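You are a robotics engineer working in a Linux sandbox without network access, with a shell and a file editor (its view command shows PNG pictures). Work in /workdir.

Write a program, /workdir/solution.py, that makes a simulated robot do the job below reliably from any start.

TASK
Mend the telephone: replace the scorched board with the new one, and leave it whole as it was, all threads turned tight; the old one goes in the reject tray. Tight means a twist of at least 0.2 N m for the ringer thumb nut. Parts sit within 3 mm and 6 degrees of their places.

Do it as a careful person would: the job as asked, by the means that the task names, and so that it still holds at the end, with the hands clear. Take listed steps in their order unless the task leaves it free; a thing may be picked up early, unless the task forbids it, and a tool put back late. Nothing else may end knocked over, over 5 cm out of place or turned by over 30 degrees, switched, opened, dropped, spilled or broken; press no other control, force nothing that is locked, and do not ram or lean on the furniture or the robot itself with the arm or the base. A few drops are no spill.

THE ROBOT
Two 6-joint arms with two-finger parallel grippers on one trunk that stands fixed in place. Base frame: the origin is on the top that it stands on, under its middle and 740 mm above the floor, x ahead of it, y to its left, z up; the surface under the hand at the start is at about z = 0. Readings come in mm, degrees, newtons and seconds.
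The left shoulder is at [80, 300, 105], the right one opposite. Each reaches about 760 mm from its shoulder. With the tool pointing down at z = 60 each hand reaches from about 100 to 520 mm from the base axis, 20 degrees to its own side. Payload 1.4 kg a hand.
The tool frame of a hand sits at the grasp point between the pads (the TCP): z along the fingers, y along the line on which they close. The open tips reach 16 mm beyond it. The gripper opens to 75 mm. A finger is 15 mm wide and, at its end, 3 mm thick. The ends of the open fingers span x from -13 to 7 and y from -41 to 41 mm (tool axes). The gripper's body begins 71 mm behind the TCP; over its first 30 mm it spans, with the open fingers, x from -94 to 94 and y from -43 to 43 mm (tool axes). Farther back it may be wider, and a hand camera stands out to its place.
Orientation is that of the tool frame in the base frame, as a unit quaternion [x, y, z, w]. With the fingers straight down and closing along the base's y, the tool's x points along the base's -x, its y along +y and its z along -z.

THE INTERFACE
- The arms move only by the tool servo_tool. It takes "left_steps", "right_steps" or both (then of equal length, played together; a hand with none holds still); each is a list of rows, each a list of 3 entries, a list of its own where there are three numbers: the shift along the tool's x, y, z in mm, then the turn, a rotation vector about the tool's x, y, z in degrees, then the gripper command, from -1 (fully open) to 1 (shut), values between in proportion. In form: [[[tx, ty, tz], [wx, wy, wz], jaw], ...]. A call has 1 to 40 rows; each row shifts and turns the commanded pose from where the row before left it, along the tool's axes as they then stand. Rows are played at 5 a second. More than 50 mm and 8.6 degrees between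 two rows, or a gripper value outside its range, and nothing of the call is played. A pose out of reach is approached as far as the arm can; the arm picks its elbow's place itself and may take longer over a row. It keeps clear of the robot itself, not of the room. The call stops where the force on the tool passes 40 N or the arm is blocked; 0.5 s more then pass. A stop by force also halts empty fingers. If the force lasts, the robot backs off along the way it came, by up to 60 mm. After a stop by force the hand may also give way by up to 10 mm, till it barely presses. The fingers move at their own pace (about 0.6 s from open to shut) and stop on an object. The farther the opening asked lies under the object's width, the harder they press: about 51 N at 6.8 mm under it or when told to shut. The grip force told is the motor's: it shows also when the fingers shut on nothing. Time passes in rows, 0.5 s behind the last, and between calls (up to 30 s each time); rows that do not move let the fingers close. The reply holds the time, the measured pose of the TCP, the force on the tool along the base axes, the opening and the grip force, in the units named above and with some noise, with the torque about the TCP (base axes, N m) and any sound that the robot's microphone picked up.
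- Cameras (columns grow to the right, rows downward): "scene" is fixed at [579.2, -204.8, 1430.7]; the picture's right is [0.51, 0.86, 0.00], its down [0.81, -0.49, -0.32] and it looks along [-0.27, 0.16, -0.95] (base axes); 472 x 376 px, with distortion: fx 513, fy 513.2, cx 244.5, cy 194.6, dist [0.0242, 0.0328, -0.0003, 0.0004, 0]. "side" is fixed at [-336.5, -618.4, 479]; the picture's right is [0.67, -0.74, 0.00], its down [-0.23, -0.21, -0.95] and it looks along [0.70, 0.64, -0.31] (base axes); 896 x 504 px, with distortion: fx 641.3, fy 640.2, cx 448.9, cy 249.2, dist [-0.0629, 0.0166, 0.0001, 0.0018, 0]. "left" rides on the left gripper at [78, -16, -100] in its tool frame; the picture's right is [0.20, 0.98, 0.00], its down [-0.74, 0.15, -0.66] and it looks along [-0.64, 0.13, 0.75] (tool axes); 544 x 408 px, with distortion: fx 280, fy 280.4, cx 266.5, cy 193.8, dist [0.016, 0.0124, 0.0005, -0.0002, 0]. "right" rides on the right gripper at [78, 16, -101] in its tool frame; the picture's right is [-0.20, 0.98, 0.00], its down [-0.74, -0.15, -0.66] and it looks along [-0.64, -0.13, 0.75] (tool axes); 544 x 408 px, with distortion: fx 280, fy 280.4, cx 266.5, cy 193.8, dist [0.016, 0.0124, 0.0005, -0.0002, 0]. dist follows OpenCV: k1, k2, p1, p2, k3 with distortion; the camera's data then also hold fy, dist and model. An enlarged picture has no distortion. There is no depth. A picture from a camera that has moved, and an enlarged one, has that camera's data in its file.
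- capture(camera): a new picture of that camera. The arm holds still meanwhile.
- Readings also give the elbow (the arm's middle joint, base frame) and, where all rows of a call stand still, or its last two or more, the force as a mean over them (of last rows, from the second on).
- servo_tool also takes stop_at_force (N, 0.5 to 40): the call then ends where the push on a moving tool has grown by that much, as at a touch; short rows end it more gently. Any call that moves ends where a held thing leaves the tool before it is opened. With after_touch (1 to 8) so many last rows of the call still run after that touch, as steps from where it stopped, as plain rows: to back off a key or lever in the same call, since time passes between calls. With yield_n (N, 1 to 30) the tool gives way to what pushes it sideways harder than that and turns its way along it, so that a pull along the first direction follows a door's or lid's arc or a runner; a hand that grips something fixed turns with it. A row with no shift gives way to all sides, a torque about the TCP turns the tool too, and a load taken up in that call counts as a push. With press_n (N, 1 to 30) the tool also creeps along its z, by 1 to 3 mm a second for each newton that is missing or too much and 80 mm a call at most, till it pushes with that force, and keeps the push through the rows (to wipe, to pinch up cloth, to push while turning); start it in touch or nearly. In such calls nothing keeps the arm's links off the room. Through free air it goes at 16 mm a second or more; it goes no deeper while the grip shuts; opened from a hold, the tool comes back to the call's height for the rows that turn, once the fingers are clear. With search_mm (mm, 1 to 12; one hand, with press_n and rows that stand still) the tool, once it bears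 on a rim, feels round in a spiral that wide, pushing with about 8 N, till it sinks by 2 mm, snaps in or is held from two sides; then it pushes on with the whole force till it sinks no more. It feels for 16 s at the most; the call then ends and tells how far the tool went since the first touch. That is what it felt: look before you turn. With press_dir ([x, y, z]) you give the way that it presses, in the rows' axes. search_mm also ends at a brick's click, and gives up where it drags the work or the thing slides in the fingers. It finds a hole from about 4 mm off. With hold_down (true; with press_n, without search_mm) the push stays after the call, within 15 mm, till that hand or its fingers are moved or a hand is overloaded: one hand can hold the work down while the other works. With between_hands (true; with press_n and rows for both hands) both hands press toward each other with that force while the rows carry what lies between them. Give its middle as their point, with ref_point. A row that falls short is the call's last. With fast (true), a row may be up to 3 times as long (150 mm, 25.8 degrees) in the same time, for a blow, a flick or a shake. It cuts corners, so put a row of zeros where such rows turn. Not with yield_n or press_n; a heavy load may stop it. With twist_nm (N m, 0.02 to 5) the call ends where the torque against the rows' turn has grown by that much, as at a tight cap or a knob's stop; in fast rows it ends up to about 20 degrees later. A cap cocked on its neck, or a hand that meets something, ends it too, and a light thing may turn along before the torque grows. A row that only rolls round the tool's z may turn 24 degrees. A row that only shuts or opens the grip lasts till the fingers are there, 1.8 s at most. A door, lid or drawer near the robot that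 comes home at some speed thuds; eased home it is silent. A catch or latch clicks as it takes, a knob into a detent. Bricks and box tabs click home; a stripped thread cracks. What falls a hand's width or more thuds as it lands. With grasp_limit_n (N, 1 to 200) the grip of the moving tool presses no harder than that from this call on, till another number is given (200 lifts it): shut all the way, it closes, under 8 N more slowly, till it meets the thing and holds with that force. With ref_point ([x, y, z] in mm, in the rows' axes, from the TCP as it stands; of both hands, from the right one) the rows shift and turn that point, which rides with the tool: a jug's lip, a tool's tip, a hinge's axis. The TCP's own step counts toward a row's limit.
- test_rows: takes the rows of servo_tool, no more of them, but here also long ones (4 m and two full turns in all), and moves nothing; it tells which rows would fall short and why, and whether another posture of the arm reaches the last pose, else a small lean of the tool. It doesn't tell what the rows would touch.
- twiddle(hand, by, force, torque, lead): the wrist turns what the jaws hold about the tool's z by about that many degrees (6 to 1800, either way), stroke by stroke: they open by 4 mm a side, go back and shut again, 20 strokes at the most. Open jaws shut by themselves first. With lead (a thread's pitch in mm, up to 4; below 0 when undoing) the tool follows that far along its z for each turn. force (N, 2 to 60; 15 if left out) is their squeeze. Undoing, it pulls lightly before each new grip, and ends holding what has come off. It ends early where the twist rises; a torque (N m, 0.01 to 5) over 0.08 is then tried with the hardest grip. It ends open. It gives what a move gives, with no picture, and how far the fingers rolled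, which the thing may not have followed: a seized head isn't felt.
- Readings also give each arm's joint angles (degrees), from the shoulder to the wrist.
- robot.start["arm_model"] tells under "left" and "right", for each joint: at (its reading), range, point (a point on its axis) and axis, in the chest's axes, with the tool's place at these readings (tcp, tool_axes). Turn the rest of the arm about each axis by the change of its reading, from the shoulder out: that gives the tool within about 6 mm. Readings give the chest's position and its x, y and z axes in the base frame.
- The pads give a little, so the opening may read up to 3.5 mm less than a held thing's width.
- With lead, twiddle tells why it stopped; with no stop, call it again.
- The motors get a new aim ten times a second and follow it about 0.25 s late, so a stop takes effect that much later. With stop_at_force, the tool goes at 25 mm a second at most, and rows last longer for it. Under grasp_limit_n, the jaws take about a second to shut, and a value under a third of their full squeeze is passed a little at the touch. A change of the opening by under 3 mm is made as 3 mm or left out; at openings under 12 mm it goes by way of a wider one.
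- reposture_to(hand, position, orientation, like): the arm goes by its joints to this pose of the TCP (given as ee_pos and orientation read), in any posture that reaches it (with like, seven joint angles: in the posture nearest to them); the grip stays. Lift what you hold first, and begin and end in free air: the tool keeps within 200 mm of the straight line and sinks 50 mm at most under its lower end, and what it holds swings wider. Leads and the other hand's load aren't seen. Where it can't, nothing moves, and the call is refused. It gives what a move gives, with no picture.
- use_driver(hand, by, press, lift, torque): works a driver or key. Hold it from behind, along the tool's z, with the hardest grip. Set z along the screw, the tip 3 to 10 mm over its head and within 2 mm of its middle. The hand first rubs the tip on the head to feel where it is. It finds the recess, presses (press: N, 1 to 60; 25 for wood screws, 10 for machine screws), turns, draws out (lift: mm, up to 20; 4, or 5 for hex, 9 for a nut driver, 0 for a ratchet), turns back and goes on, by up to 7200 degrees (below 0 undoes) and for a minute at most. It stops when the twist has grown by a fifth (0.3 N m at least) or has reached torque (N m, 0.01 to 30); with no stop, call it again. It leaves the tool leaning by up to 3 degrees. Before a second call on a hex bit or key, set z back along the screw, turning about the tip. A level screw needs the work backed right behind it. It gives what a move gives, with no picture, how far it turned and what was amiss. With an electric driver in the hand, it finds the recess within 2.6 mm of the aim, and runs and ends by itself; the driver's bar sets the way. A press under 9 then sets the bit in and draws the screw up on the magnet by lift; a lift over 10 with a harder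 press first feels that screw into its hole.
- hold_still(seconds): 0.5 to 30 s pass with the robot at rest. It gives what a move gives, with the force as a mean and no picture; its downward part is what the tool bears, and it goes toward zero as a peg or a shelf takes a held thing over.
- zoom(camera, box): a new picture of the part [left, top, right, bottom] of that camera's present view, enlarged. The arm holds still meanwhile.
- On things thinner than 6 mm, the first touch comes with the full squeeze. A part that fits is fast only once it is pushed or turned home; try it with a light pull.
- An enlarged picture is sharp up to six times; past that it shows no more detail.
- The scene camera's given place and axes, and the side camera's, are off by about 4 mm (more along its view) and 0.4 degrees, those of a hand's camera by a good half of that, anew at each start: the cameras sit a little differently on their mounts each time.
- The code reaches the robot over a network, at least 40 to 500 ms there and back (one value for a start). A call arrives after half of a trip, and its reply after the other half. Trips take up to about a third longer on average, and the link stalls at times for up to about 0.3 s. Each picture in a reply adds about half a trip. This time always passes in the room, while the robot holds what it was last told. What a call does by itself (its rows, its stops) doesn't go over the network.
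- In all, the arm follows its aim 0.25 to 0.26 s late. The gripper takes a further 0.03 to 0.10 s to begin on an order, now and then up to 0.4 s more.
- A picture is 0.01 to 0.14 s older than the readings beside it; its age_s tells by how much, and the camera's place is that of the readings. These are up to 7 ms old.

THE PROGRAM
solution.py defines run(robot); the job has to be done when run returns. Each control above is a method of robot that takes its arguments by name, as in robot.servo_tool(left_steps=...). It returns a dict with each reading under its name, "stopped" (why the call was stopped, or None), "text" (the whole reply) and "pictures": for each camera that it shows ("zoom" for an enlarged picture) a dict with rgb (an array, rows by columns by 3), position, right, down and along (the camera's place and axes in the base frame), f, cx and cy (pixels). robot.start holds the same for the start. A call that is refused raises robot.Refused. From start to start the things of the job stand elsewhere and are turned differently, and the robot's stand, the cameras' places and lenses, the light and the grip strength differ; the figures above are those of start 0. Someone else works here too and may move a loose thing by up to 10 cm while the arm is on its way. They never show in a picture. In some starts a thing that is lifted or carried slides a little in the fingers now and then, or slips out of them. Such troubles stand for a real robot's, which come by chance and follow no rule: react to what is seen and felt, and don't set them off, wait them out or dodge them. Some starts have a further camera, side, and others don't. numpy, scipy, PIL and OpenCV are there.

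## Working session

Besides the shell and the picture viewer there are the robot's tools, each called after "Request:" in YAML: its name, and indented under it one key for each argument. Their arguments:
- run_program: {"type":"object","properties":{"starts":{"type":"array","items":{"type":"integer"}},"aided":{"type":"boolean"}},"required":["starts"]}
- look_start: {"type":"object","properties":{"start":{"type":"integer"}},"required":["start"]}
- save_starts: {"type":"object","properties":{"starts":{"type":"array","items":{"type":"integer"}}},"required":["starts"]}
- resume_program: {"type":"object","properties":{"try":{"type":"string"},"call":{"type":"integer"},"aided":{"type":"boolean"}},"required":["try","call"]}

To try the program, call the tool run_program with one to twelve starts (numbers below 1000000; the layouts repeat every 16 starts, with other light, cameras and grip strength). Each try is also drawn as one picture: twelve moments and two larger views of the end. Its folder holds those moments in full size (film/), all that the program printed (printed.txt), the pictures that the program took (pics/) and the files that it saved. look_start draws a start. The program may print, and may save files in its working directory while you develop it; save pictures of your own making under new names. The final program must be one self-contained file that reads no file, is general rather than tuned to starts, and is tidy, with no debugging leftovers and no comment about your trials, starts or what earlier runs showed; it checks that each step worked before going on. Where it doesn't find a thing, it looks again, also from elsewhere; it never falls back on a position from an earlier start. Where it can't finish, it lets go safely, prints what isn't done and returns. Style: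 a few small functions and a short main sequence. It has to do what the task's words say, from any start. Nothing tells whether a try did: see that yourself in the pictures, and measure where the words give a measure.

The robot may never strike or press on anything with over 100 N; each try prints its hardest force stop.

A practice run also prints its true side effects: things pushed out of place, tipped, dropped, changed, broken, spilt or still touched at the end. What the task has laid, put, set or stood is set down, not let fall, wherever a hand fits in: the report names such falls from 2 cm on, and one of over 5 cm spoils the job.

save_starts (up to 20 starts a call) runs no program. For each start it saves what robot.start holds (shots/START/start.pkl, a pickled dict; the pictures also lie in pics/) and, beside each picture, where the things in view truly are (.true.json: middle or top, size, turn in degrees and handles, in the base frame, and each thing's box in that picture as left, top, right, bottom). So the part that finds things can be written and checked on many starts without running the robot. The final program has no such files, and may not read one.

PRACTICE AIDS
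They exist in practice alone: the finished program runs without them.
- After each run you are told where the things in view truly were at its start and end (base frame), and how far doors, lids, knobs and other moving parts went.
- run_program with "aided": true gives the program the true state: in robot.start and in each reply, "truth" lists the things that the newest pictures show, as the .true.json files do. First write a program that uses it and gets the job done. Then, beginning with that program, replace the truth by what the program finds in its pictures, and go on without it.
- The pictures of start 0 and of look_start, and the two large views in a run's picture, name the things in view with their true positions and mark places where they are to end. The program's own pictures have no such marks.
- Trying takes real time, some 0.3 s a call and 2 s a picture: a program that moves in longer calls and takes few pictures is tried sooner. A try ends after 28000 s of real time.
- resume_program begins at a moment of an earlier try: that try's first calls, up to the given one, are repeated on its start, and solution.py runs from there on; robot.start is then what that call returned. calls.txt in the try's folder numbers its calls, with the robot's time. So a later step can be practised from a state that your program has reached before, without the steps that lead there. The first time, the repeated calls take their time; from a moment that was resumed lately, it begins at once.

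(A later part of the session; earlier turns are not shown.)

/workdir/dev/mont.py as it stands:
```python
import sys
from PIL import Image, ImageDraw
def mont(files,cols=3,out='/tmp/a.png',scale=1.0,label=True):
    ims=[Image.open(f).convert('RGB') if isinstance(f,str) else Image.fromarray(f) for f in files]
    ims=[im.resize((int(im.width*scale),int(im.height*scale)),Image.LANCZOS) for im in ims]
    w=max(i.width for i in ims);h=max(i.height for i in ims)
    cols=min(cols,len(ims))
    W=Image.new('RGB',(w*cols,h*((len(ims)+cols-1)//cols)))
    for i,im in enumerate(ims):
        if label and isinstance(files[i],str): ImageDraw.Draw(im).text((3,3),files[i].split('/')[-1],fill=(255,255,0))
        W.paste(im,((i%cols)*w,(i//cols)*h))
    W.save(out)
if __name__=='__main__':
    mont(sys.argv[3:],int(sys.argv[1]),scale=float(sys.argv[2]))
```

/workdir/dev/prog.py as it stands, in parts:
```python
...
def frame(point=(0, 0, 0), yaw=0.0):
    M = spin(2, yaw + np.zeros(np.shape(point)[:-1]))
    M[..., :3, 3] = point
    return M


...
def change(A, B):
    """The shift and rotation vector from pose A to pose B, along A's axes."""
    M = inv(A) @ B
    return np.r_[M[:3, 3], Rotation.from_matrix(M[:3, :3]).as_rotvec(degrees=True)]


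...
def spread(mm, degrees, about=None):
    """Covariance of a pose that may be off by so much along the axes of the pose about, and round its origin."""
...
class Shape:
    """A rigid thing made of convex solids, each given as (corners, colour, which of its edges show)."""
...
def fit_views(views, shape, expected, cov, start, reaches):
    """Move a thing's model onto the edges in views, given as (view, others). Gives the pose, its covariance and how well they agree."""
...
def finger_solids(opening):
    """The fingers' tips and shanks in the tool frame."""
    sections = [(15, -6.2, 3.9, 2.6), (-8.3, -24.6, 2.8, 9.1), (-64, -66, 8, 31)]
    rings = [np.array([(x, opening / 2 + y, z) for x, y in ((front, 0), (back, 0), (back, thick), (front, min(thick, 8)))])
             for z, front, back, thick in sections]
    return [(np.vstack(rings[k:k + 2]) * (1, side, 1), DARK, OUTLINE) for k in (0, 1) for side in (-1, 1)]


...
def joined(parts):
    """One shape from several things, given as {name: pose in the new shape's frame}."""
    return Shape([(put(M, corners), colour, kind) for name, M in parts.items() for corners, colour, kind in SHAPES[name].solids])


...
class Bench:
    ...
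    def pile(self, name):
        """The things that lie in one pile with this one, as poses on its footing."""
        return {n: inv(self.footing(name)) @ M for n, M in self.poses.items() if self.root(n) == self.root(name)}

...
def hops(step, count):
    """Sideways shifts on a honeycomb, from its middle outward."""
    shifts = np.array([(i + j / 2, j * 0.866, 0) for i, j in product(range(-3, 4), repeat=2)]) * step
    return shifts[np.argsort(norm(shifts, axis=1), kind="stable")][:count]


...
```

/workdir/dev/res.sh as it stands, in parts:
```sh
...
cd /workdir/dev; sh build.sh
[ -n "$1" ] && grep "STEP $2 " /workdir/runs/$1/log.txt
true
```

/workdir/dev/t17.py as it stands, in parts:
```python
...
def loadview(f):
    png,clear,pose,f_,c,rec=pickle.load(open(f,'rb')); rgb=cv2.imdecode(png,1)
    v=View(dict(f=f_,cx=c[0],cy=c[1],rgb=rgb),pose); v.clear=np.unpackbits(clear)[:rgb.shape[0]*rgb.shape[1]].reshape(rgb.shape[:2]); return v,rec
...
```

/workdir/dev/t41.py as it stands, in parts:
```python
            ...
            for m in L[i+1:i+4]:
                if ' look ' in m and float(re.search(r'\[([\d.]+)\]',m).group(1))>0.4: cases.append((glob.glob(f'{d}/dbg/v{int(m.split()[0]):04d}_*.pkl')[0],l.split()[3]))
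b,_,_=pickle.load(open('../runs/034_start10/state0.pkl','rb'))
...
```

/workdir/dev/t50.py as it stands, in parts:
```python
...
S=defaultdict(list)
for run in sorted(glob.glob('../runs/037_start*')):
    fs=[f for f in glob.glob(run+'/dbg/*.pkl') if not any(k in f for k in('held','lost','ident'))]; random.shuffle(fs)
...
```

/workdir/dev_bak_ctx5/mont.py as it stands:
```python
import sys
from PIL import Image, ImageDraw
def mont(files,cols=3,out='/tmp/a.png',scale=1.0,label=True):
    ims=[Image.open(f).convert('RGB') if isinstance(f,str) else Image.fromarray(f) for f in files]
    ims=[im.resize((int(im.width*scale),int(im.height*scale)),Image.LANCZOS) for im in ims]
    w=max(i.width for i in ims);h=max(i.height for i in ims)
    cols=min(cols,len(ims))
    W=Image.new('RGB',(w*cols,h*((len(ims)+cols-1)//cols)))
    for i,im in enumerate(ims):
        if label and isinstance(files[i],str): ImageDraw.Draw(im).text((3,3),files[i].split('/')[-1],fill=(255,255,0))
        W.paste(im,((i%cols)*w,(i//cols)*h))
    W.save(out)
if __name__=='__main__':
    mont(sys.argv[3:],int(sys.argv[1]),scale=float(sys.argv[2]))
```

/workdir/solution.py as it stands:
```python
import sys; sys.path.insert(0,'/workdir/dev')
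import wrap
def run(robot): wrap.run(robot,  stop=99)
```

```bash
cd /workdir && ls runs/041_start33/pics | tail -4; python - <<'E'
import json,glob
f=sorted(glob.glob('/workdir/runs/041_start33/pics/*.json'))[-1]; print(open(f).read()[:900])
E
ls runs/041_start33/dbg | grep "v09[45]"; cat dev/t17.py | head -12
```

```text
994_right.json
994_right.png
997_right.json
997_right.png
{"position": [293.3, -92.1, 236.3], "right": [0.9399, 0.3255, -0.1034], "down": [0.3136, -0.7022, 0.6392], "along": [0.1355, -0.6331, -0.762], "f": 280.0, "cx": 266.5, "cy": 193.8, "fy": 280.4, "dist": [0.016, 0.0124, 0.0005, -0.0002, 0], "model": "radial", "age_s": 0.017}
v0943_held_handset.jpg
v0943_held_handset.pkl
v0944_base.jpg
v0944_base.pkl
v0944_held_handset.jpg
v0944_held_handset.pkl
v0950_base.jpg
v0950_base.pkl
v0953_base.jpg
v0953_base.pkl
v0955_base.jpg
v0955_base.pkl
v0957_base.jpg
v0957_base.pkl
from dv import *
def loadview(f):
    png,clear,pose,f_,c,rec=pickle.load(open(f,'rb')); rgb=cv2.imdecode(png,1)
    v=View(dict(f=f_,cx=c[0],cy=c[1],rgb=rgb),pose); v.clear=np.unpackbits(clear)[:rgb.shape[0]*rgb.shape[1]].reshape(rgb.shape[:2]); return v,rec
if __name__=='__main__':
  b,k,n=pickle.load(open('../runs/026_start0/state8.pkl','rb')); v,rec=loadview('../runs/026_start0/dbg/v0427_lost_base.pkl'); a=b.arms[0]
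  def count(name,M,hand,root='base'):
    H=M@hand; v.pose=H@a.mount; pile=b.pile(root)
    return len(outline(v,joined(pile),b.poses[root],[(SHAPES[name],M),(Shape(finger_solids(28)),H)])[0])
  del b.poses['new board']
  for name in ('new board','ringer','left nut','keypad','housing','handset'):
    for pt,hd,w,_ in GRIPS[name][:4]:
```

```bash
cd /workdir && python dev/mont.py 2 1.1 runs/041_start33/dbg/v0950_base.jpg runs/041_start45/dbg/v1183_held_handset.jpg
```

```text
(no output)
```

View /tmp/a.png

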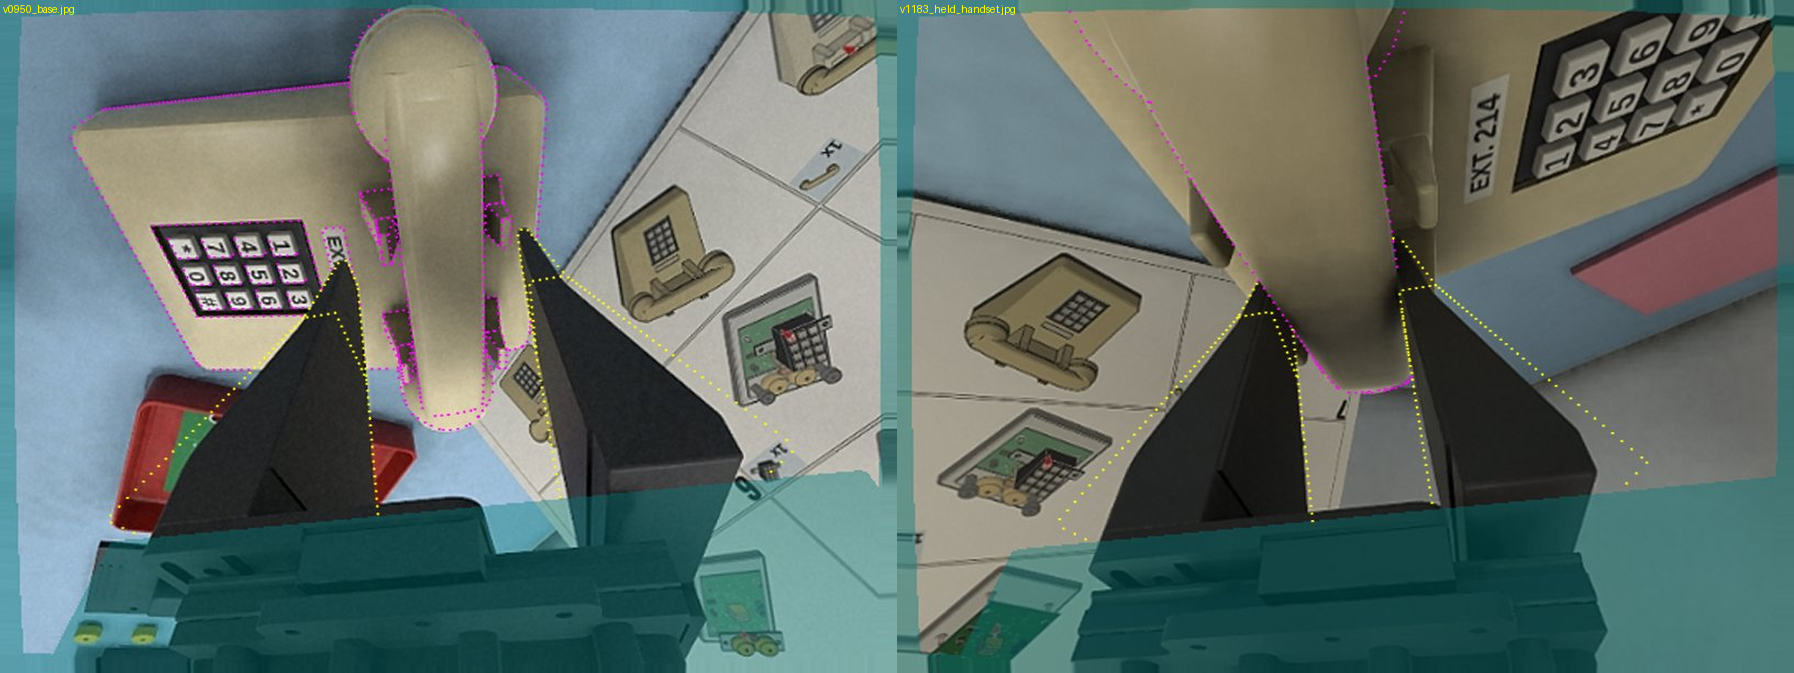

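```bash
cd /workdir/dev && cat > t59.py <<'E'
from t17 import *
import re
rng=np.random.default_rng(0); E1=[];E3=[]
for d in sorted(glob.glob('../runs/041_start*')+glob.glob('../runs/037_start*')):
    L=open(d+'/log.txt').read().split('\n'); i=[k for k,l in enumerate(L) if ' fingers ' in l][0]
    fs=[glob.glob(f'{d}/dbg/v{int(m.split()[0]):04d}_*.pkl')[0] for m in L[i+1:i+4] if ' look base' in m]
    if len(fs)<3: continue
    views=[]
    for f in fs:
        v,rec=loadview(f); pile=rec['pile']; B=rec['found']
        if 'handset' not in pile: break
        rest={n:M for n,M in pile.items() if n!='handset'}
        oth=[(SHAPES[n],M) for n,M in rec['poses'].items() if n not in pile and n not in('tray','pad')]+[(Shape(finger_solids(rec['opening'])),rec['hand'])]
        B=fit(v,joined(rest),B,spread((2,2,0.3),(0.1,0.1,1)),oth+[(SHAPES['handset'],B@pile['handset'])],reaches=(4,3))[0]
        v.pose=inv(B)@v.pose; views.append((v,[(s,inv(B)@M) for s,M in oth]+[(SHAPES[n],M) for n,M in rest.items()]))
    else:
      S=frame(SEATS['handset']); row=[]
      for dx in (-4,4):
        M=S@frame((dx,1,0)); cov=spread((4,4,1.5),(1,1,3))
        def est(vs): return change(S,max((fit_views(vs,SHAPES['handset'],M,cov,st,(5,3,3)) for st in M@frame(hops(3,7))),key=lambda m:m[2])[0])
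        e1=[est([x]) for x in views]; e3=est(views); E1+=e1; E3.append(e3); row+=[np.array(e1)[:,0].round(1),e3.round(1)[[0,1,2,5]]]
      print(d[-7:],*row)
for E in (np.array(E1),np.array(E3)): print(E.mean(0),E.std(0),abs(E).max(0))
E
python t59.py
```

```text
start16 [ 1.  -0.3  0.1] [0.3 0.4 0.1 0. ] [1.8 0.8 0.6] [0.5 0.4 0.1 0. ]Traceback (most recent call last):
  File "/workdir/dev/t59.py", line 5, in <module>
    L=open(d+'/log.txt').read().split('\n'); i=[k for k,l in enumerate(L) if ' fingers ' in l][0]
                                               ~~~~~~~~~~~~~~~~~~~~~~~~~~~~~~~~~~~~~~~~~~~~~~~^^^
IndexError: list index out of range
```

```bash
cd /workdir; wc -l dev/p*.py; cat dev/build.sh; cat dev/res.sh
```

```text
   406 dev/p1_vision.py
   124 dev/p2_models.py
   224 dev/p3_arm.py
   171 dev/p4_bench.py
   341 dev/p5_plan.py
   648 dev/p6_skills.py
  1914 dev/prog.py
  3828 total
#!/bin/sh
cd /workdir/dev; cat p[0-9]_*.py > prog.py
#!/bin/sh
# res.sh run step stop
R="'/workdir/runs/$1/state$2.pkl',"
cat > /workdir/solution.py <<F
import sys; sys.path.insert(0,'/workdir/dev')
import wrap
def run(robot): wrap.run(robot, ${1:+"$R"} stop=${3:-99})
F
cd /workdir/dev; sh build.sh
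[ -n "$1" ] && grep "STEP $2 " /workdir/runs/$1/log.txt
true
```

```bash
cd /workdir; cat dev/p6_skills.py
```

```text
# ---------------------------------------------------------------- looking with a hand's camera

def around(bench, arm, but):
    """All that may hide something from the hand's camera, as (shape, pose)."""
    held = [(SHAPES[arm.held], arm.load())] if arm.held and arm.held not in but else []
    return bench.shapes((*but, "tray", "pad")) + [arm.fingers()] + held


def recognise(view, shape, expected, cov, others):
    """The pose of a thing at rest that may have been moved from where it is expected, or None."""
    still = fit(view, shape, expected, cov, others, reaches=(5, 3, 3))
    sure_still = support(view, shape, still, others)
    loose, size, M = cov + spread((10, 10, 0), (0, 0, 6)), (shape.high - shape.low)[:2].min(), still[0]
    if still[2] < 0.42 or sure_still < 2:
        far = scan(view, shape, expected, 130, range(-60, 61, 10), min(11, size / 5), others, 250)[1]
        starts = [expected, scan(view, shape, expected, 30, range(-10, 11, 5), 3, others)[1], scan(view, shape, far, 12, range(-6, 7, 3), 2, others)[1]]
        starts += [home_in(view, shape, near, loose, others) for near in (expected, far)]
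        matches = [fit(view, shape, start, loose, others, reaches=(12, 8, 5, 3)) for start in starts]
        M = max(matches, key=lambda match: match[2] * support(view, shape, (match[0], None, 0.3), others))[0]
    moved = best_fit(view, shape, level(M, expected[2, 3]), loose, others, M @ frame(hops(4, 7)))
    sure_moved = support(view, shape, moved, others)
    if max(sure_still, sure_moved) > 1:
        return (still if sure_still > max(1, 0.9 * sure_moved) else moved)[0]
    return None


def look(bench, arm, name, view=None, just_seen=False):
    """Find a thing at rest, by the whole pile that it lies in, and learn the arm's errors from it. Gives the thing's pose."""
    view, root, pile = view or arm.view(), bench.root(name), bench.pile(name)
    shape, others = joined(pile), around(bench, arm, pile)
    doubt = (5, 5, 5, 3, 3, 3) if root in bench.askew else (10, 10, 0, 0, 0, 4)
    if not arm.mark or arm.mark[0] != root:
        arm.watch(root, bench.footing(name), doubt)
    expected, cov, J = arm.expect()
    if root in bench.askew:
        rough = max((fit(view, shape, expected, cov, others, reaches=(reach, 6, 3)) for reach in (4, 10, 16)), key=lambda match: match[2])[0]
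    else:
        rough = expected if just_seen else recognise(view, shape, expected, cov, others)
    if rough is None:
        raise Lost(root)
    if root in NUTS and root not in bench.askew:
        rough = rough @ spin(2, yaw_of(expected) - yaw_of(rough))
    off = change(expected, rough)
    if off @ np.linalg.solve(cov + spread(1, 0.3), off) > 30:
        if root in bench.askew or root == "new board" and arm.trained and has_moved(expected, rough, 25, 15):
            raise Lost(root)
        arm.watch(root, level(rough, 0), doubt)
        expected, cov, J = arm.expect()
    found, found_cov, edges = fit(view, shape, expected, cov, others, rough, (4, 3))
    if edges < 0.2 and just_seen:
        return bench.poses[name]
    if edges < 0.2:
        raise Lost(root)
    M = arm.learn(expected, cov, J, found, found_cov)
    view.pose = arm.pose() @ arm.mount
    bench.shift(name, M)
    return M @ pile[name]


def see_held(bench, arm, view):
    """Find how the thing in the hand sits between the fingers now, searching more widely if it has slid."""
    shape, M, pads, fingers = SHAPES[arm.held], arm.load(), inv(arm.in_hand) @ frame(PAD), [arm.fingers()]
    firm = spread((1.5, 0.7, 1.5), (1, 2, 1), pads)
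    match = max((fit(view, shape, M, firm, fingers, reaches=reaches) for reaches in ((4, 3), (12, 6, 3))), key=lambda match: match[2])
    if match[2] < 0.8 * arm.likeness or has_moved(M, match[0], 3, 3):
        slides = [M @ pads @ motion((x, 0, z, 0, turn, 0)) @ inv(pads) for x, z, turn in product((-8, -4, 0, 4, 8), (-4, 0, 4, 8), range(-18, 19, 6))]
        match = best_fit(view, shape, M, spread((6, 0.7, 6), (1.5, 10, 1.5), pads), fingers, [match[0], *slides])
    arm.in_hand, arm.likeness = inv(arm.pose()) @ match[0], match[2]


def look_with_load(bench, arm, name, just_seen=False):
    view = arm.view()
    see_held(bench, arm, view)
    return look(bench, arm, name, view, just_seen)


def sight(bench, arm, q, name, alone):
    """How many points of the edges of a thing, or its pile, the camera would see in this posture, along x or y, whichever are fewer."""
    then, view, pile = copy(arm), copy(arm.last_view), bench.pile(name)
    then.q, view.pose, pile = q, arm.pose(q) @ arm.mount, {name: pile[name]} if alone else pile
    return abs(outline(view, joined(pile), bench.footing(name), around(bench, then, pile))[1][:, :2]).sum(0).min()


def find_vantage(bench, arm, name, near, alone=False):
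    """Take the hand to a place near this pose, as far to one side as its camera needs to see a thing well."""
    aside = bench.chance.uniform((-300, -300, 0, -90), (300, 300, 120, 90), (1500, 4)) * np.linspace(0, 1, 1500)[:, None] ** 0.4
    q = arm.posture(frame(near[:3, 3] + aside[:, :3], aside[:, 3]) @ frame(-near[:3, 3]) @ near)
    q = q[leeway(q) > 3]
    q = q[bench.room(arm, q, arm.cargo()) > 15]
    if not len(q):
        raise Trouble(f"the {name} is out of reach")
    q = q[::len(q) // 120 + 1]
    cost = norm((q - np.nan_to_num(arm.posture(near))) * (1, 1, 1, 1, 1, 0.4), axis=1) / 7
    travel(bench, arm, q[np.argmax([min(sight(bench, arm, one, name, alone), 70) for one in q] - cost)])


def look_past_load(bench, arm, name, goal):
    """Carry the thing in the hand toward a goal, and look from there at the thing named."""
    find_vantage(bench, arm, name, hover(arm, arm.held, goal, inv(arm.in_hand)))
    look_with_load(bench, arm, name)


def look_round(bench, arm, name, count, near=200, far=330):
    """Take the hand to several places, each unlike the others, from which its camera sees a thing; pause at each."""
    postures, been = viewpoints(bench, arm, name, near, far), []
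    for _ in range(min(count, len(postures))):
        novelty = np.min([norm(postures - q, axis=1) for q in been], axis=0, initial=80) if been else 0
        travel(bench, arm, postures[(novelty - norm(postures - arm.q, axis=1) / 10).argmax()])
        been.append(arm.q)
        yield arm.view()


def train(bench, arm, name):
    """Before an arm's first use, learn its errors by looking at one thing from several sides; the looks have to agree."""
    if not arm.trained:
        arm.errors, arm.doubt = 0 * DOUBT, np.diag(DOUBT ** 2)
        arm.find_fingers()
        arm.watch(name, bench.footing(name), (3, 3, 0, 0, 0, 1.2))
        mark = arm.mark
        for view in look_round(bench, arm, name, 3):
            look(bench, arm, name, view)
            if arm.mark is not mark:
                raise Lost(name)
        arm.trained = True


def check_way_round(bench, arm, name):
    """A board looks much the same from afar when turned end for end; tell which it is by the last picture."""
    M, others = bench.poses[name], around(bench, arm, [name])
    as_thought, turned = (best_fit(arm.last_view, SHAPES[name], N, spread(2, 1), others, [N])[2] for N in (M, M @ spin(2, 180)))
    if turned > as_thought:
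        bench.poses[name], arm.mark = M @ spin(2, 180), None
        raise Trouble(f"the {name} lies the other way round")


def come_down(bench, name, M):
    """Suppose a thing at this pose to have dropped straight down, onto whatever is there."""
    tops = [N[2, 3] + shape.high[2] for shape, N in bench.shapes([name, "leaflet"]) if (abs(put(inv(N), M[:3, 3])) < shape.high)[:2].all()]
    bench.poses[name] = level(M, min(max(tops, default=0), max(M[2, 3], 0)))


def gather(bench, arm, name, shape):
    """Evidence of a stray from three sides. The things round it may have been knocked, so they are looked at again."""
    if not arm.held:
        arm.jaws = WIDEST
    for view in look_round(bench, arm, name, 3, 220, 360):
        for other in {bench.root(n) for n, M in bench.poses.items() if norm((M - bench.poses[name])[:2, 3]) < 250} - {name, "leaflet", *bench.askew}:
            pile = bench.pile(other)
            M, _, edges = fit(view, joined(pile), bench.footing(other), spread((4, 4, 1), (0.5, 0.5, 2)), around(bench, arm, (*pile, name)))
            if edges > 0.3:
                bench.shift(other, M)
        yield Evidence(view, shape, bench.shapes(bench.pile(name)) + around(bench, arm, bench.poses))


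def identify(bench, shape, ways, evidence, near):
    """Search several views for a shape that lies round a point, more or less in one of these ways. Gives how sure the match is, and its pose."""
    def rate(M, poses, step):
        return sum(one.rate(M, poses, step * size / 60) for one in evidence)

    def judged(M):
        M, _, edges = fit_views([(one.view, one.known) for one in evidence], shape, M, loose, M, (10, 6, 4, 3))
        colour = rate(M, M[None], 3)[0] / size ** 2 / len(evidence)
        return (colour + 0.1) * edges, M, colour, edges

    size, found = min(np.prod(shape.high - shape.low) ** (1 / 3), 90), []
    across, loose = np.arange(-150, 150, size / 5), spread(size / 8, 12, frame(shape.middle))
    shifts = np.stack(np.meshgrid(across, across, np.arange(0, 110, size / 4)), -1).reshape(-1, 3)
    shifts = frame(shifts[norm(shifts[:, :2], axis=1) < 150])
    for way in ways:
        M = frame((near - put(way, shape.middle)) * (1, 1, 0)) @ way
        score = rate(M, shifts @ M, 9)
        found.append((score.max(), shifts[score.argmax()] @ M))
    matches = [judged(climb(rate, M, loose, (7, 6, 5, 5, 4, 4, 3, 3))) for _, M in sorted(found, key=lambda match: -match[0])[:12]]
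    for draw in bench.chance.multivariate_normal(np.zeros(6), loose, 30):
        matches.append(judged(max(matches, key=lambda match: match[0])[1] @ motion(draw * (0.5, 0.5, 0.5, 1, 1, 1))))
    return max(matches, key=lambda match: match[0])


def guess_from_above(bench, name, pile, centre, radius):
    """Put a stray where the scene camera shows something most like it."""
    for arm in bench.arms:
        go_home(bench, arm)
    view = bench.overview()
    for shape, M in bench.shapes((*pile, "tray", "pad")):
        view.cover(put(M, shape.points), 0)
    shapes = [joined({n: way @ M for n, M in pile.items()}) for way in rests(name)[:2]]
    M = max((search(view, shape, [centre], radius, []) for shape in shapes), key=lambda match: match[0])[1]
    bench.askew.discard(name)
    bench.shift(name, M)


def find_again(bench, name):
    """Search for a thing that has been moved or has fallen: with a hand's camera, round where it was or where the scene camera has it."""
    pile, last, evidence = bench.pile(name) if name == "base" else {name: np.eye(4)}, level(bench.poses[name], 0), []
    turns = range(0, 360, 20) if name in NUTS else range(-80, 81, 20)
    shape, ways = joined(pile), [spin(2, yaw_of(last) + turn) @ way for way in rests(name) for turn in turns]
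    for radius in (0, 0, 250, 0, 600, 0):
        arm = min(bench.arms, key=lambda arm: norm((arm.foot - bench.poses[name])[:2, 3]) + 250 * (not arm.trained) + 400 * bool(arm.held))
        if radius or not arm.trained:
            guess_from_above(bench, name, pile, last, radius or 150)
            evidence = []
        if not arm.trained:
            return
        evidence = evidence[-3:] + list(gather(bench, arm, name, shape))
        if evidence:
            _, M, colour, edges = identify(bench, shape, ways, evidence, bench.poses[name][:3, 3])
            if name in NUTS:
                M = M @ spin(2, np.degrees(np.arctan2(-M[2, 1], -M[2, 0])))
            if name in SEATS:
                bench.askew.add(name)
            bench.shift(name, M)
            if edges > 0.27 and colour > 0.15:
                return
    raise Trouble(f"the {name} can't be found")


# ---------------------------------------------------------------- taking and putting

def reach_for(bench, name, grip):
    """Bring the open fingers round a thing, by eye."""
    arm, planned = grip.arm, bench.poses[name]
    train(bench, arm, "base" if name in bench.askew else bench.root(name))
    arm.jaws = grip.wide
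    find_vantage(bench, arm, name, hover(arm, name, planned, grip.hand))
    look(bench, arm, name)
    if name == "new board":
        check_way_round(bench, arm, name)
    for _ in range(3):
        M = bench.poses[name]
        if has_moved(planned, M, 40, 12):
            raise Trouble(f"the {name} has been moved")
        travel(bench, arm, arm.posture(hover(arm, name, M, grip.hand)))
        if not has_moved(M, look(bench, arm, name), 5, 3):
            break
    planned = bench.poses[name]
    arm.glide(planned @ drawn_back(grip, NEAR + 6))
    M = look(bench, arm, name)
    if has_moved(planned, M, 12, 8):
        raise Trouble(f"the {name} has been moved")
    if has_moved(arm.pose(), M @ drawn_back(grip, NEAR + 6), 2.5, 2):
        arm.settle(M @ drawn_back(grip, NEAR + 4), 1.5)
    arm.glide(M @ grip.hand, 8)
    if has_moved(arm.pose(), M @ grip.hand, 5, 3):
        arm.relax()
        raise Trouble(f"the fingers met something on the way to the {name}")
    arm.settle(M @ grip.hand, 1)


def shut_on(arm, name, width):
    arm.open_to(0)
    arm.mark = None
    if not width - 5 < arm.opening < width + 2.5:
        raise Trouble(f"the fingers missed the {name}")


def take(bench, name, grip, M):
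    """Note that the shut fingers hold a thing, which is at this pose."""
    arm = grip.arm
    arm.held, arm.grip, arm.in_hand, arm.likeness = name, grip, inv(arm.pose()) @ M, 0
    del bench.poses[name]
    bench.seated.discard(name)
    bench.askew.discard(name)


def lift(bench, arm):
    M = arm.load()
    arm.glide(raised(arm.pose(), NEAR), 6, False)
    arm.settle(hover(arm, arm.held, M, inv(arm.in_hand)), 3)
    see_held(bench, arm, arm.view())


def pick(bench, name, grip):
    if not bench.holder(name):
        reach_for(bench, name, grip)
        shut_on(grip.arm, name, grip.width)
        take(bench, name, grip, look(bench, grip.arm, name))
        lift(bench, grip.arm)


def carry(bench, arm, goal):
    travel(bench, arm, arm.posture(hover(arm, arm.held, goal, inv(arm.in_hand))))


def touch_down(arm, M):
    """Lower the thing in the hand toward a pose till something holds it up. Gives how far above that pose it stopped."""
    for depth in (8, 14, 20):
        arm.glide(raised(M, -depth) @ inv(arm.in_hand), 6, False)
        above = arm.pose()[2, 3] - (M @ inv(arm.in_hand))[2, 3]
        if above + depth > 4:
            return above
    raise Trouble(f"nothing holds the {arm.held} up")


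def release(bench, arm, floor):
    """Open the fingers round a thing that stands by itself."""
    arm.relax()
    bench.poses[arm.held] = level(arm.load(), floor)
    arm.held = arm.mark = None
    arm.open_to(arm.grip.wide)


def withdraw(bench, arm, name):
    M, hand = bench.poses[name], inv(bench.poses[name]) @ arm.pose()
    arm.glide(M @ drawn_back(arm.grip._replace(hand=hand), NEAR + 6 * (arm.grip.tilt == ODD)), 8)
    arm.glide(hover(arm, name, M, hand))


def set_down(bench, arm, goal):
    """Stand the thing in the hand on the table or in the tray."""
    name = arm.held
    see_held(bench, arm, arm.view())
    arm.settle(raised(goal, 14) @ inv(arm.in_hand), 2.5)
    if touch_down(arm, goal) > 13:
        bench.headroom[cells(name, goal, 0)] = 0
        raise Trouble(f"something is in the way of the {name}")
    release(bench, arm, goal[2, 3] if lean_of(goal) < 1 else 0)
    withdraw(bench, arm, name)
    if lean_of(goal) < 1:
        look(bench, arm, name)
    else:
        find_again(bench, name)


# ---------------------------------------------------------------- seating parts

def approach(bench, arm, offset):
    """Bring the part in the hand near this pose in the base's frame."""
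    look_past_load(bench, arm, "base", bench.seat(arm.held) @ spin(2, yaw_of(offset)))
    carry(bench, arm, bench.seat(arm.held) @ spin(2, yaw_of(offset)))
    arm.glide(bench.poses["base"] @ raised(offset, 2) @ inv(arm.in_hand), 10)


def line_up(bench, arm, offset):
    """Bring the part in the hand from near by to this pose in the base's frame, by eye. Gives the base's pose."""
    for _ in range(4):
        base = look_with_load(bench, arm, "base", just_seen=True)
        if is_at(arm.load(), base @ offset, 0.9):
            break
        arm.settle(base @ offset @ inv(arm.in_hand), 0.6)
    return base


def misfit(name, M, seat):
    """How far a part is off its seat: sideways, in turn, and upward at its highest corner."""
    offset, shape = inv(seat) @ M, SHAPES[name]
    return norm(offset[:2, 3]), abs(yaw_of(offset)), put(offset, shape.hull * (1, 1, 0))[:, 2].max()


def hops(step, count):
    """Sideways shifts on a honeycomb, from its middle outward."""
    shifts = np.array([(i + j / 2, j * 0.866, 0) for i, j in product(range(-3, 4), repeat=2)]) * step
    return shifts[np.argsort(norm(shifts, axis=1), kind="stable")][:count]


def lower_onto_base(bench, arm, aim):
    """Lower the part in the hand onto its seat in short stages, a little to one side after another if it stays up."""
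    name = arm.held
    for shift in hops(1.6, 7):
        offset = frame(aim + shift)
        approach(bench, arm, raised(offset, NEAR))
        base = line_up(bench, arm, raised(offset, NEAR))
        for height in (14.5, 11, 6):
            arm.settle(base @ raised(offset, height) @ inv(arm.in_hand), 0.7)
            if arm.load()[2, 3] > (base @ offset)[2, 3] + height + 2.5:
                break
        above = touch_down(arm, base @ offset)
        see_held(bench, arm, arm.view())
        up = misfit(name, arm.load(), base @ frame(SEATS[name]))[2]
        if up < (6 if name in ("housing", "handset") else 4) or name == "housing" and "snap" in arm.heard:
            return above
        arm.mark = None
        lift(bench, arm)
    raise Trouble(f"the {name} doesn't go onto its seat")


def inspect(bench, arm, name):
    """How far a part that has been let go on the base is off its seat; the handset is looked at from where both its ends show."""
    if name == "handset":
        find_vantage(bench, arm, name, arm.pose(), alone=True)
    view = arm.view()
    base, M = look(bench, arm, "base", view), bench.poses[name]
    rest = {n: offset for n, offset in bench.pile(name).items() if n != name}
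    base = fit(view, joined(rest), base, spread((2, 2, 0.3), (0.1, 0.1, 1)), around(bench, arm, rest), reaches=(4, 3))[0]
    M = best_fit(view, SHAPES[name], M, spread((4, 4, 1.5), (1, 1, 3)), around(bench, arm, [name]), M @ frame(hops(3, 7)))[0]
    bench.poses[name] = bench.poses["base"] @ inv(base) @ M
    return misfit(name, bench.poses[name], bench.seat(name))


def fetch(bench, name):
    """Get a thing into a hand and over its goal, putting it down on the way if no single grip will do."""
    for _ in range(3):
        if needs_regrip(bench, name):
            put_aside(bench, name)
    move = choose_grip(bench, name, *goals_of(bench, name))
    if not move.grip:
        raise Trouble(f"the {name} is out of reach")
    pick(bench, name, move.grip)
    return move


def snap_on(bench, name):
    """Seat the housing and press it down till it is heard to snap; after that it can't be lifted off again."""
    if name in bench.seated:
        return
    arm = fetch(bench, name).grip.arm
    arm.heard = ""
    lower_onto_base(bench, arm, SEATS[name])
    for force in (8, 14, 20, 26, 32):
        if "snap" not in arm.heard:
            arm.press(force)
    arm.press(arm.push + 3)
    arm.press(arm.push / 2)
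    if "snap" not in arm.heard:
        raise Trouble(f"the {name} doesn't snap home")
    release(bench, arm, SEATS[name][2])
    bench.shift("base", bench.poses[name])
    bench.seated.add(name)
    withdraw(bench, arm, name)


def put_back(bench, name):
    """Seat a part. Nothing but the eye guides the handset, so the aim for it is corrected by where it comes to lie."""
    aim = np.array(SEATS[name], float)
    for _ in range(4):
        arm = fetch(bench, name).grip.arm
        above = lower_onto_base(bench, arm, aim)
        if name == "handset":
            line_up(bench, arm, raised(frame(aim), above + 1.5))
        release(bench, arm, SEATS[name][2])
        bench.seated.add(name)
        withdraw(bench, arm, name)
        sideways, turn, up = inspect(bench, arm, name)
        if sideways < (2 if name == "handset" else 3) and turn < 4 and up < 3:
            bench.poses[name] = level(bench.poses[name], SEATS[name][2])
            return
        if name == "handset" and sideways < 8:
            aim[:2] -= 0.6 * change(bench.seat(name), bench.poses[name])[:2]
    raise Trouble(f"the {name} is off its seat")


# ---------------------------------------------------------------- the nuts

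def nut_height(bench, arm, name):
    """Look at the telephone and at a nut on its stud. Gives how far the nut is above its seat."""
    view = arm.view()
    nut = look(bench, arm, name, view)
    M = fit(view, SHAPES[name], nut, spread((0.4, 0.4, 2), 0.3), around(bench, arm, [name]), reaches=(6, 3, 3))[0]
    bench.poses[name] = raised(bench.poses[name], M[2, 3] - nut[2, 3])
    return bench.poses[name][2, 3] - SEATS[name][2]


def round_nut(bench, name, sweep, last):
    """The postures that take the hand round a nut to this heading in the telephone's frame."""
    middle = (sweep.low + sweep.high) / 2
    now = (yaw_of(inv(bench.poses[name]) @ sweep.arm.pose()) - middle) % 360 - 180 + middle
    path = sweep.arm.posture(bench.poses[name] @ spin(2, np.linspace(now, last, 20)) @ hand_at(NUT_HEAD, 0, sweep.tilt))
    if leeway(path).min() < 0:
        raise Trouble(f"the way round the {name} is out of reach")
    return path


def stroke(bench, name, sweep, last, **limits):
    """Turn the gripped nut, pressing on it so that the telephone stays put. Gives how far it went if the twist stopped it, else None."""
    arm, path, before = sweep.arm, round_nut(bench, name, sweep, last), sweep.arm.pose()
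    arm.press(10)
    stopped = arm.play(paced(np.vstack([arm.goal, path]), 35), False, **limits)
    arm.relax()
    if stopped and "torque" not in stopped:
        raise Trouble(f"the turning of the {name} was stopped: {stopped}")
    return norm(change(before, arm.pose())[3:]) if stopped else None


def regrip(bench, name, sweep, heading):
    """Let go of a nut, go round it and grip it at this heading."""
    arm = sweep.arm
    arm.open_to(NUT_WIDE)
    arm.mark = None
    look(bench, arm, name)
    arm.follow(round_nut(bench, name, sweep, heading))
    nut_height(bench, arm, name)
    arm.settle(bench.poses[name] @ hand_at(NUT_HEAD, heading, sweep.tilt), 1.3)
    shut_on(arm, name, NUT_WIDTH)


def take_hold(bench, name, grip, heading):
    grip.arm.grip = grip
    reach_for(bench, name, grip._replace(hand=hand_at(NUT_HEAD, heading, grip.tilt)))
    shut_on(grip.arm, name, grip.width)


def unscrew(bench, name, grip):
    """Turn a nut till it comes off, and lift it."""
    arm, sweep = grip.arm, choose_sweep(bench, name, grip.arm, grip.tilt)
    take_hold(bench, name, grip, sweep.low)
    for done in np.arange(1, 80) * (sweep.high - sweep.low) / 360:
        stroke(bench, name, sweep, sweep.high)
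        if done > 12:
            break
        if bench.poses[name][2, 3] - SEATS[name][2] > 5 or done > 6.4:
            gripped = arm.pose()
            arm.glide(raised(gripped, 9), 4, False)
            if arm.pose()[2, 3] - gripped[2, 3] > 6:
                take(bench, name, grip, arm.pose() @ inv(gripped) @ bench.poses[name])
                return lift(bench, arm)
            arm.glide(gripped, 4, False)
        regrip(bench, name, sweep, sweep.low)
    raise Trouble(f"the {name} doesn't come off")


def start_nut(bench, arm, yaw):
    """Lower the nut in the hand over its stud: it is on where it sinks below the height at which its rim rests on the stud."""
    name = arm.held
    seat = frame(SEATS[name], yaw)
    approach(bench, arm, raised(seat, 14))
    base, rim = line_up(bench, arm, raised(seat, 12)), None
    for shift in [np.array([3.8, 0, 0]), *hops(1.6, 19)]:
        M = base @ seat @ frame(shift)
        arm.settle(raised(M, 12) @ inv(arm.in_hand), 0.6)
        height = touch_down(arm, raised(M, 7))
        if height < (rim or -9) - 1.6:
            return
        rim = max(rim or -9, height)
        arm.glide(raised(M, 12) @ inv(arm.in_hand), 8)
    raise Trouble(f"the {name} doesn't find its stud")


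def screw_on(bench, name):
    """Start a nut on its stud, or take hold of it if it is there, and turn it till a new grip moves it no farther."""
    if name in bench.seated:
        grip = min(usable(bench, name, STEEP), key=lambda way: way[0])[1]
        arm, sweep = grip.arm, choose_sweep(bench, name, grip.arm, grip.tilt)
        take_hold(bench, name, grip, sweep.high)
    else:
        grip = fetch(bench, name).grip
        arm, sweep = grip.arm, choose_sweep(bench, name, grip.arm, grip.tilt)
        start_nut(bench, arm, sweep.high - yaw_of(inv(arm.in_hand)) - 180)
        arm.held, bench.poses[name] = None, raised(bench.seat(name), 6)
        bench.seated.add(name)
    stopped_before = False
    for _ in range(int(10 * 360 / (sweep.high - sweep.low))):
        went = stroke(bench, name, sweep, sweep.low, twist_nm=0.3)
        if stopped_before and went is not None and went < 30:
            arm.open_to(grip.wide)
            if nut_height(bench, arm, name) > 1.5:
                break
            bench.poses[name] = bench.seat(name)
            return withdraw(bench, arm, name)
        stopped_before = went is not None
        regrip(bench, name, sweep, sweep.high)
    raise Trouble(f"the {name} doesn't go tight on its seat")


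# ---------------------------------------------------------------- the job

def put_aside(bench, name):
    grip = way_aside(bench, name).grip
    if name in NUTS and name in bench.seated:
        unscrew(bench, name, grip)
    pick(bench, name, grip)
    goal = way_aside(bench, name).goal
    carry(bench, grip.arm, goal)
    set_down(bench, grip.arm, goal)


def bring_near(bench, name):
    plan_places(bench, name)
    if name in bench.places:
        put_aside(bench, name)


def reject(bench, name):
    _, grip, goal = fetch(bench, name)
    offset = inv(bench.poses["tray"]) @ goal
    look_past_load(bench, grip.arm, "tray", goal)
    carry(bench, grip.arm, bench.poses["tray"] @ offset)
    set_down(bench, grip.arm, bench.poses["tray"] @ offset)


STEPS = [(bring_near, "new board"), *((put_aside, name) for name in TAKEN_OFF[:-1]), (reject, "scorched board"), (put_back, "new board"),
         (put_back, "ringer"), (screw_on, NUTS[0]), (screw_on, NUTS[1]), (put_back, "keypad"), (snap_on, "housing"), (put_back, "handset")]


def back_off(bench, arm):
    """Stop pushing, let go of anything but a load, and rise clear."""
    arm.relax()
    if arm.held and arm.opening < arm.grip.width - 8:
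        come_down(bench, arm.held, arm.load())
        bench.strays.add(arm.held)
        arm.held = None
    if not arm.held and arm.jaws == 0:
        arm.open_to(min(arm.opening + 14, WIDEST))
    rising = arm.posture(raised(arm.pose(), np.arange(10, min(200 - arm.pose()[2, 3], 65), 10)))
    arm.mark, rising = None, rising[np.cumprod(leeway(rising) > 1) > 0]
    if len(rising):
        arm.follow(rising, 10)


def attempt(bench, step, name):
    """Do a step; after trouble get clear, find what has gone astray, and do it again."""
    for tries in range(6):
        try:
            for arm in bench.arms if tries else ():
                back_off(bench, arm)
            for stray in sorted(bench.strays):
                find_again(bench, stray)
                bench.strays.remove(stray)
            return step(bench, name)
        except (Trouble, bench.robot.Refused) as trouble:
            bench.strays |= {trouble.name} if isinstance(trouble, Lost) else set()
            print(f"{name}: {trouble}")
    raise Trouble(f"gave up on the {name}")


def let_go(bench, name):
    """Stand the thing in the hand on the table or, failing that, lower it onto whatever is under it."""
    try:
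        attempt(bench, put_aside, name)
    except Trouble:
        arm = bench.holder(name)
        if arm:
            come_down(bench, name, arm.load())
            touch_down(arm, grounded(name, arm.load(), bench.poses[name][2, 3]))
            release(bench, arm, bench.poses[name][2, 3])


def leave(bench):
    """Empty the hands and take them away."""
    for arm in bench.arms:
        try:
            if arm.held:
                let_go(bench, arm.held)
            back_off(bench, arm)
            go_home(bench, arm)
        except (Trouble, bench.robot.Refused) as trouble:
            print(f"the {arm.side} hand isn't clear: {trouble}")


def run(robot):
    bench, left_to_do = Bench(robot), list(STEPS)
    try:
        survey(bench)
        for step, name in STEPS:
            attempt(bench, step, name)
            left_to_do.pop(0)
    except (Trouble, robot.Refused) as trouble:
        print(f"{trouble}; not done:", ", ".join(f"{step.__name__.replace('_', ' ')} ({name})" for step, name in left_to_do))
    if bench.headroom is not None:
        leave(bench)
```

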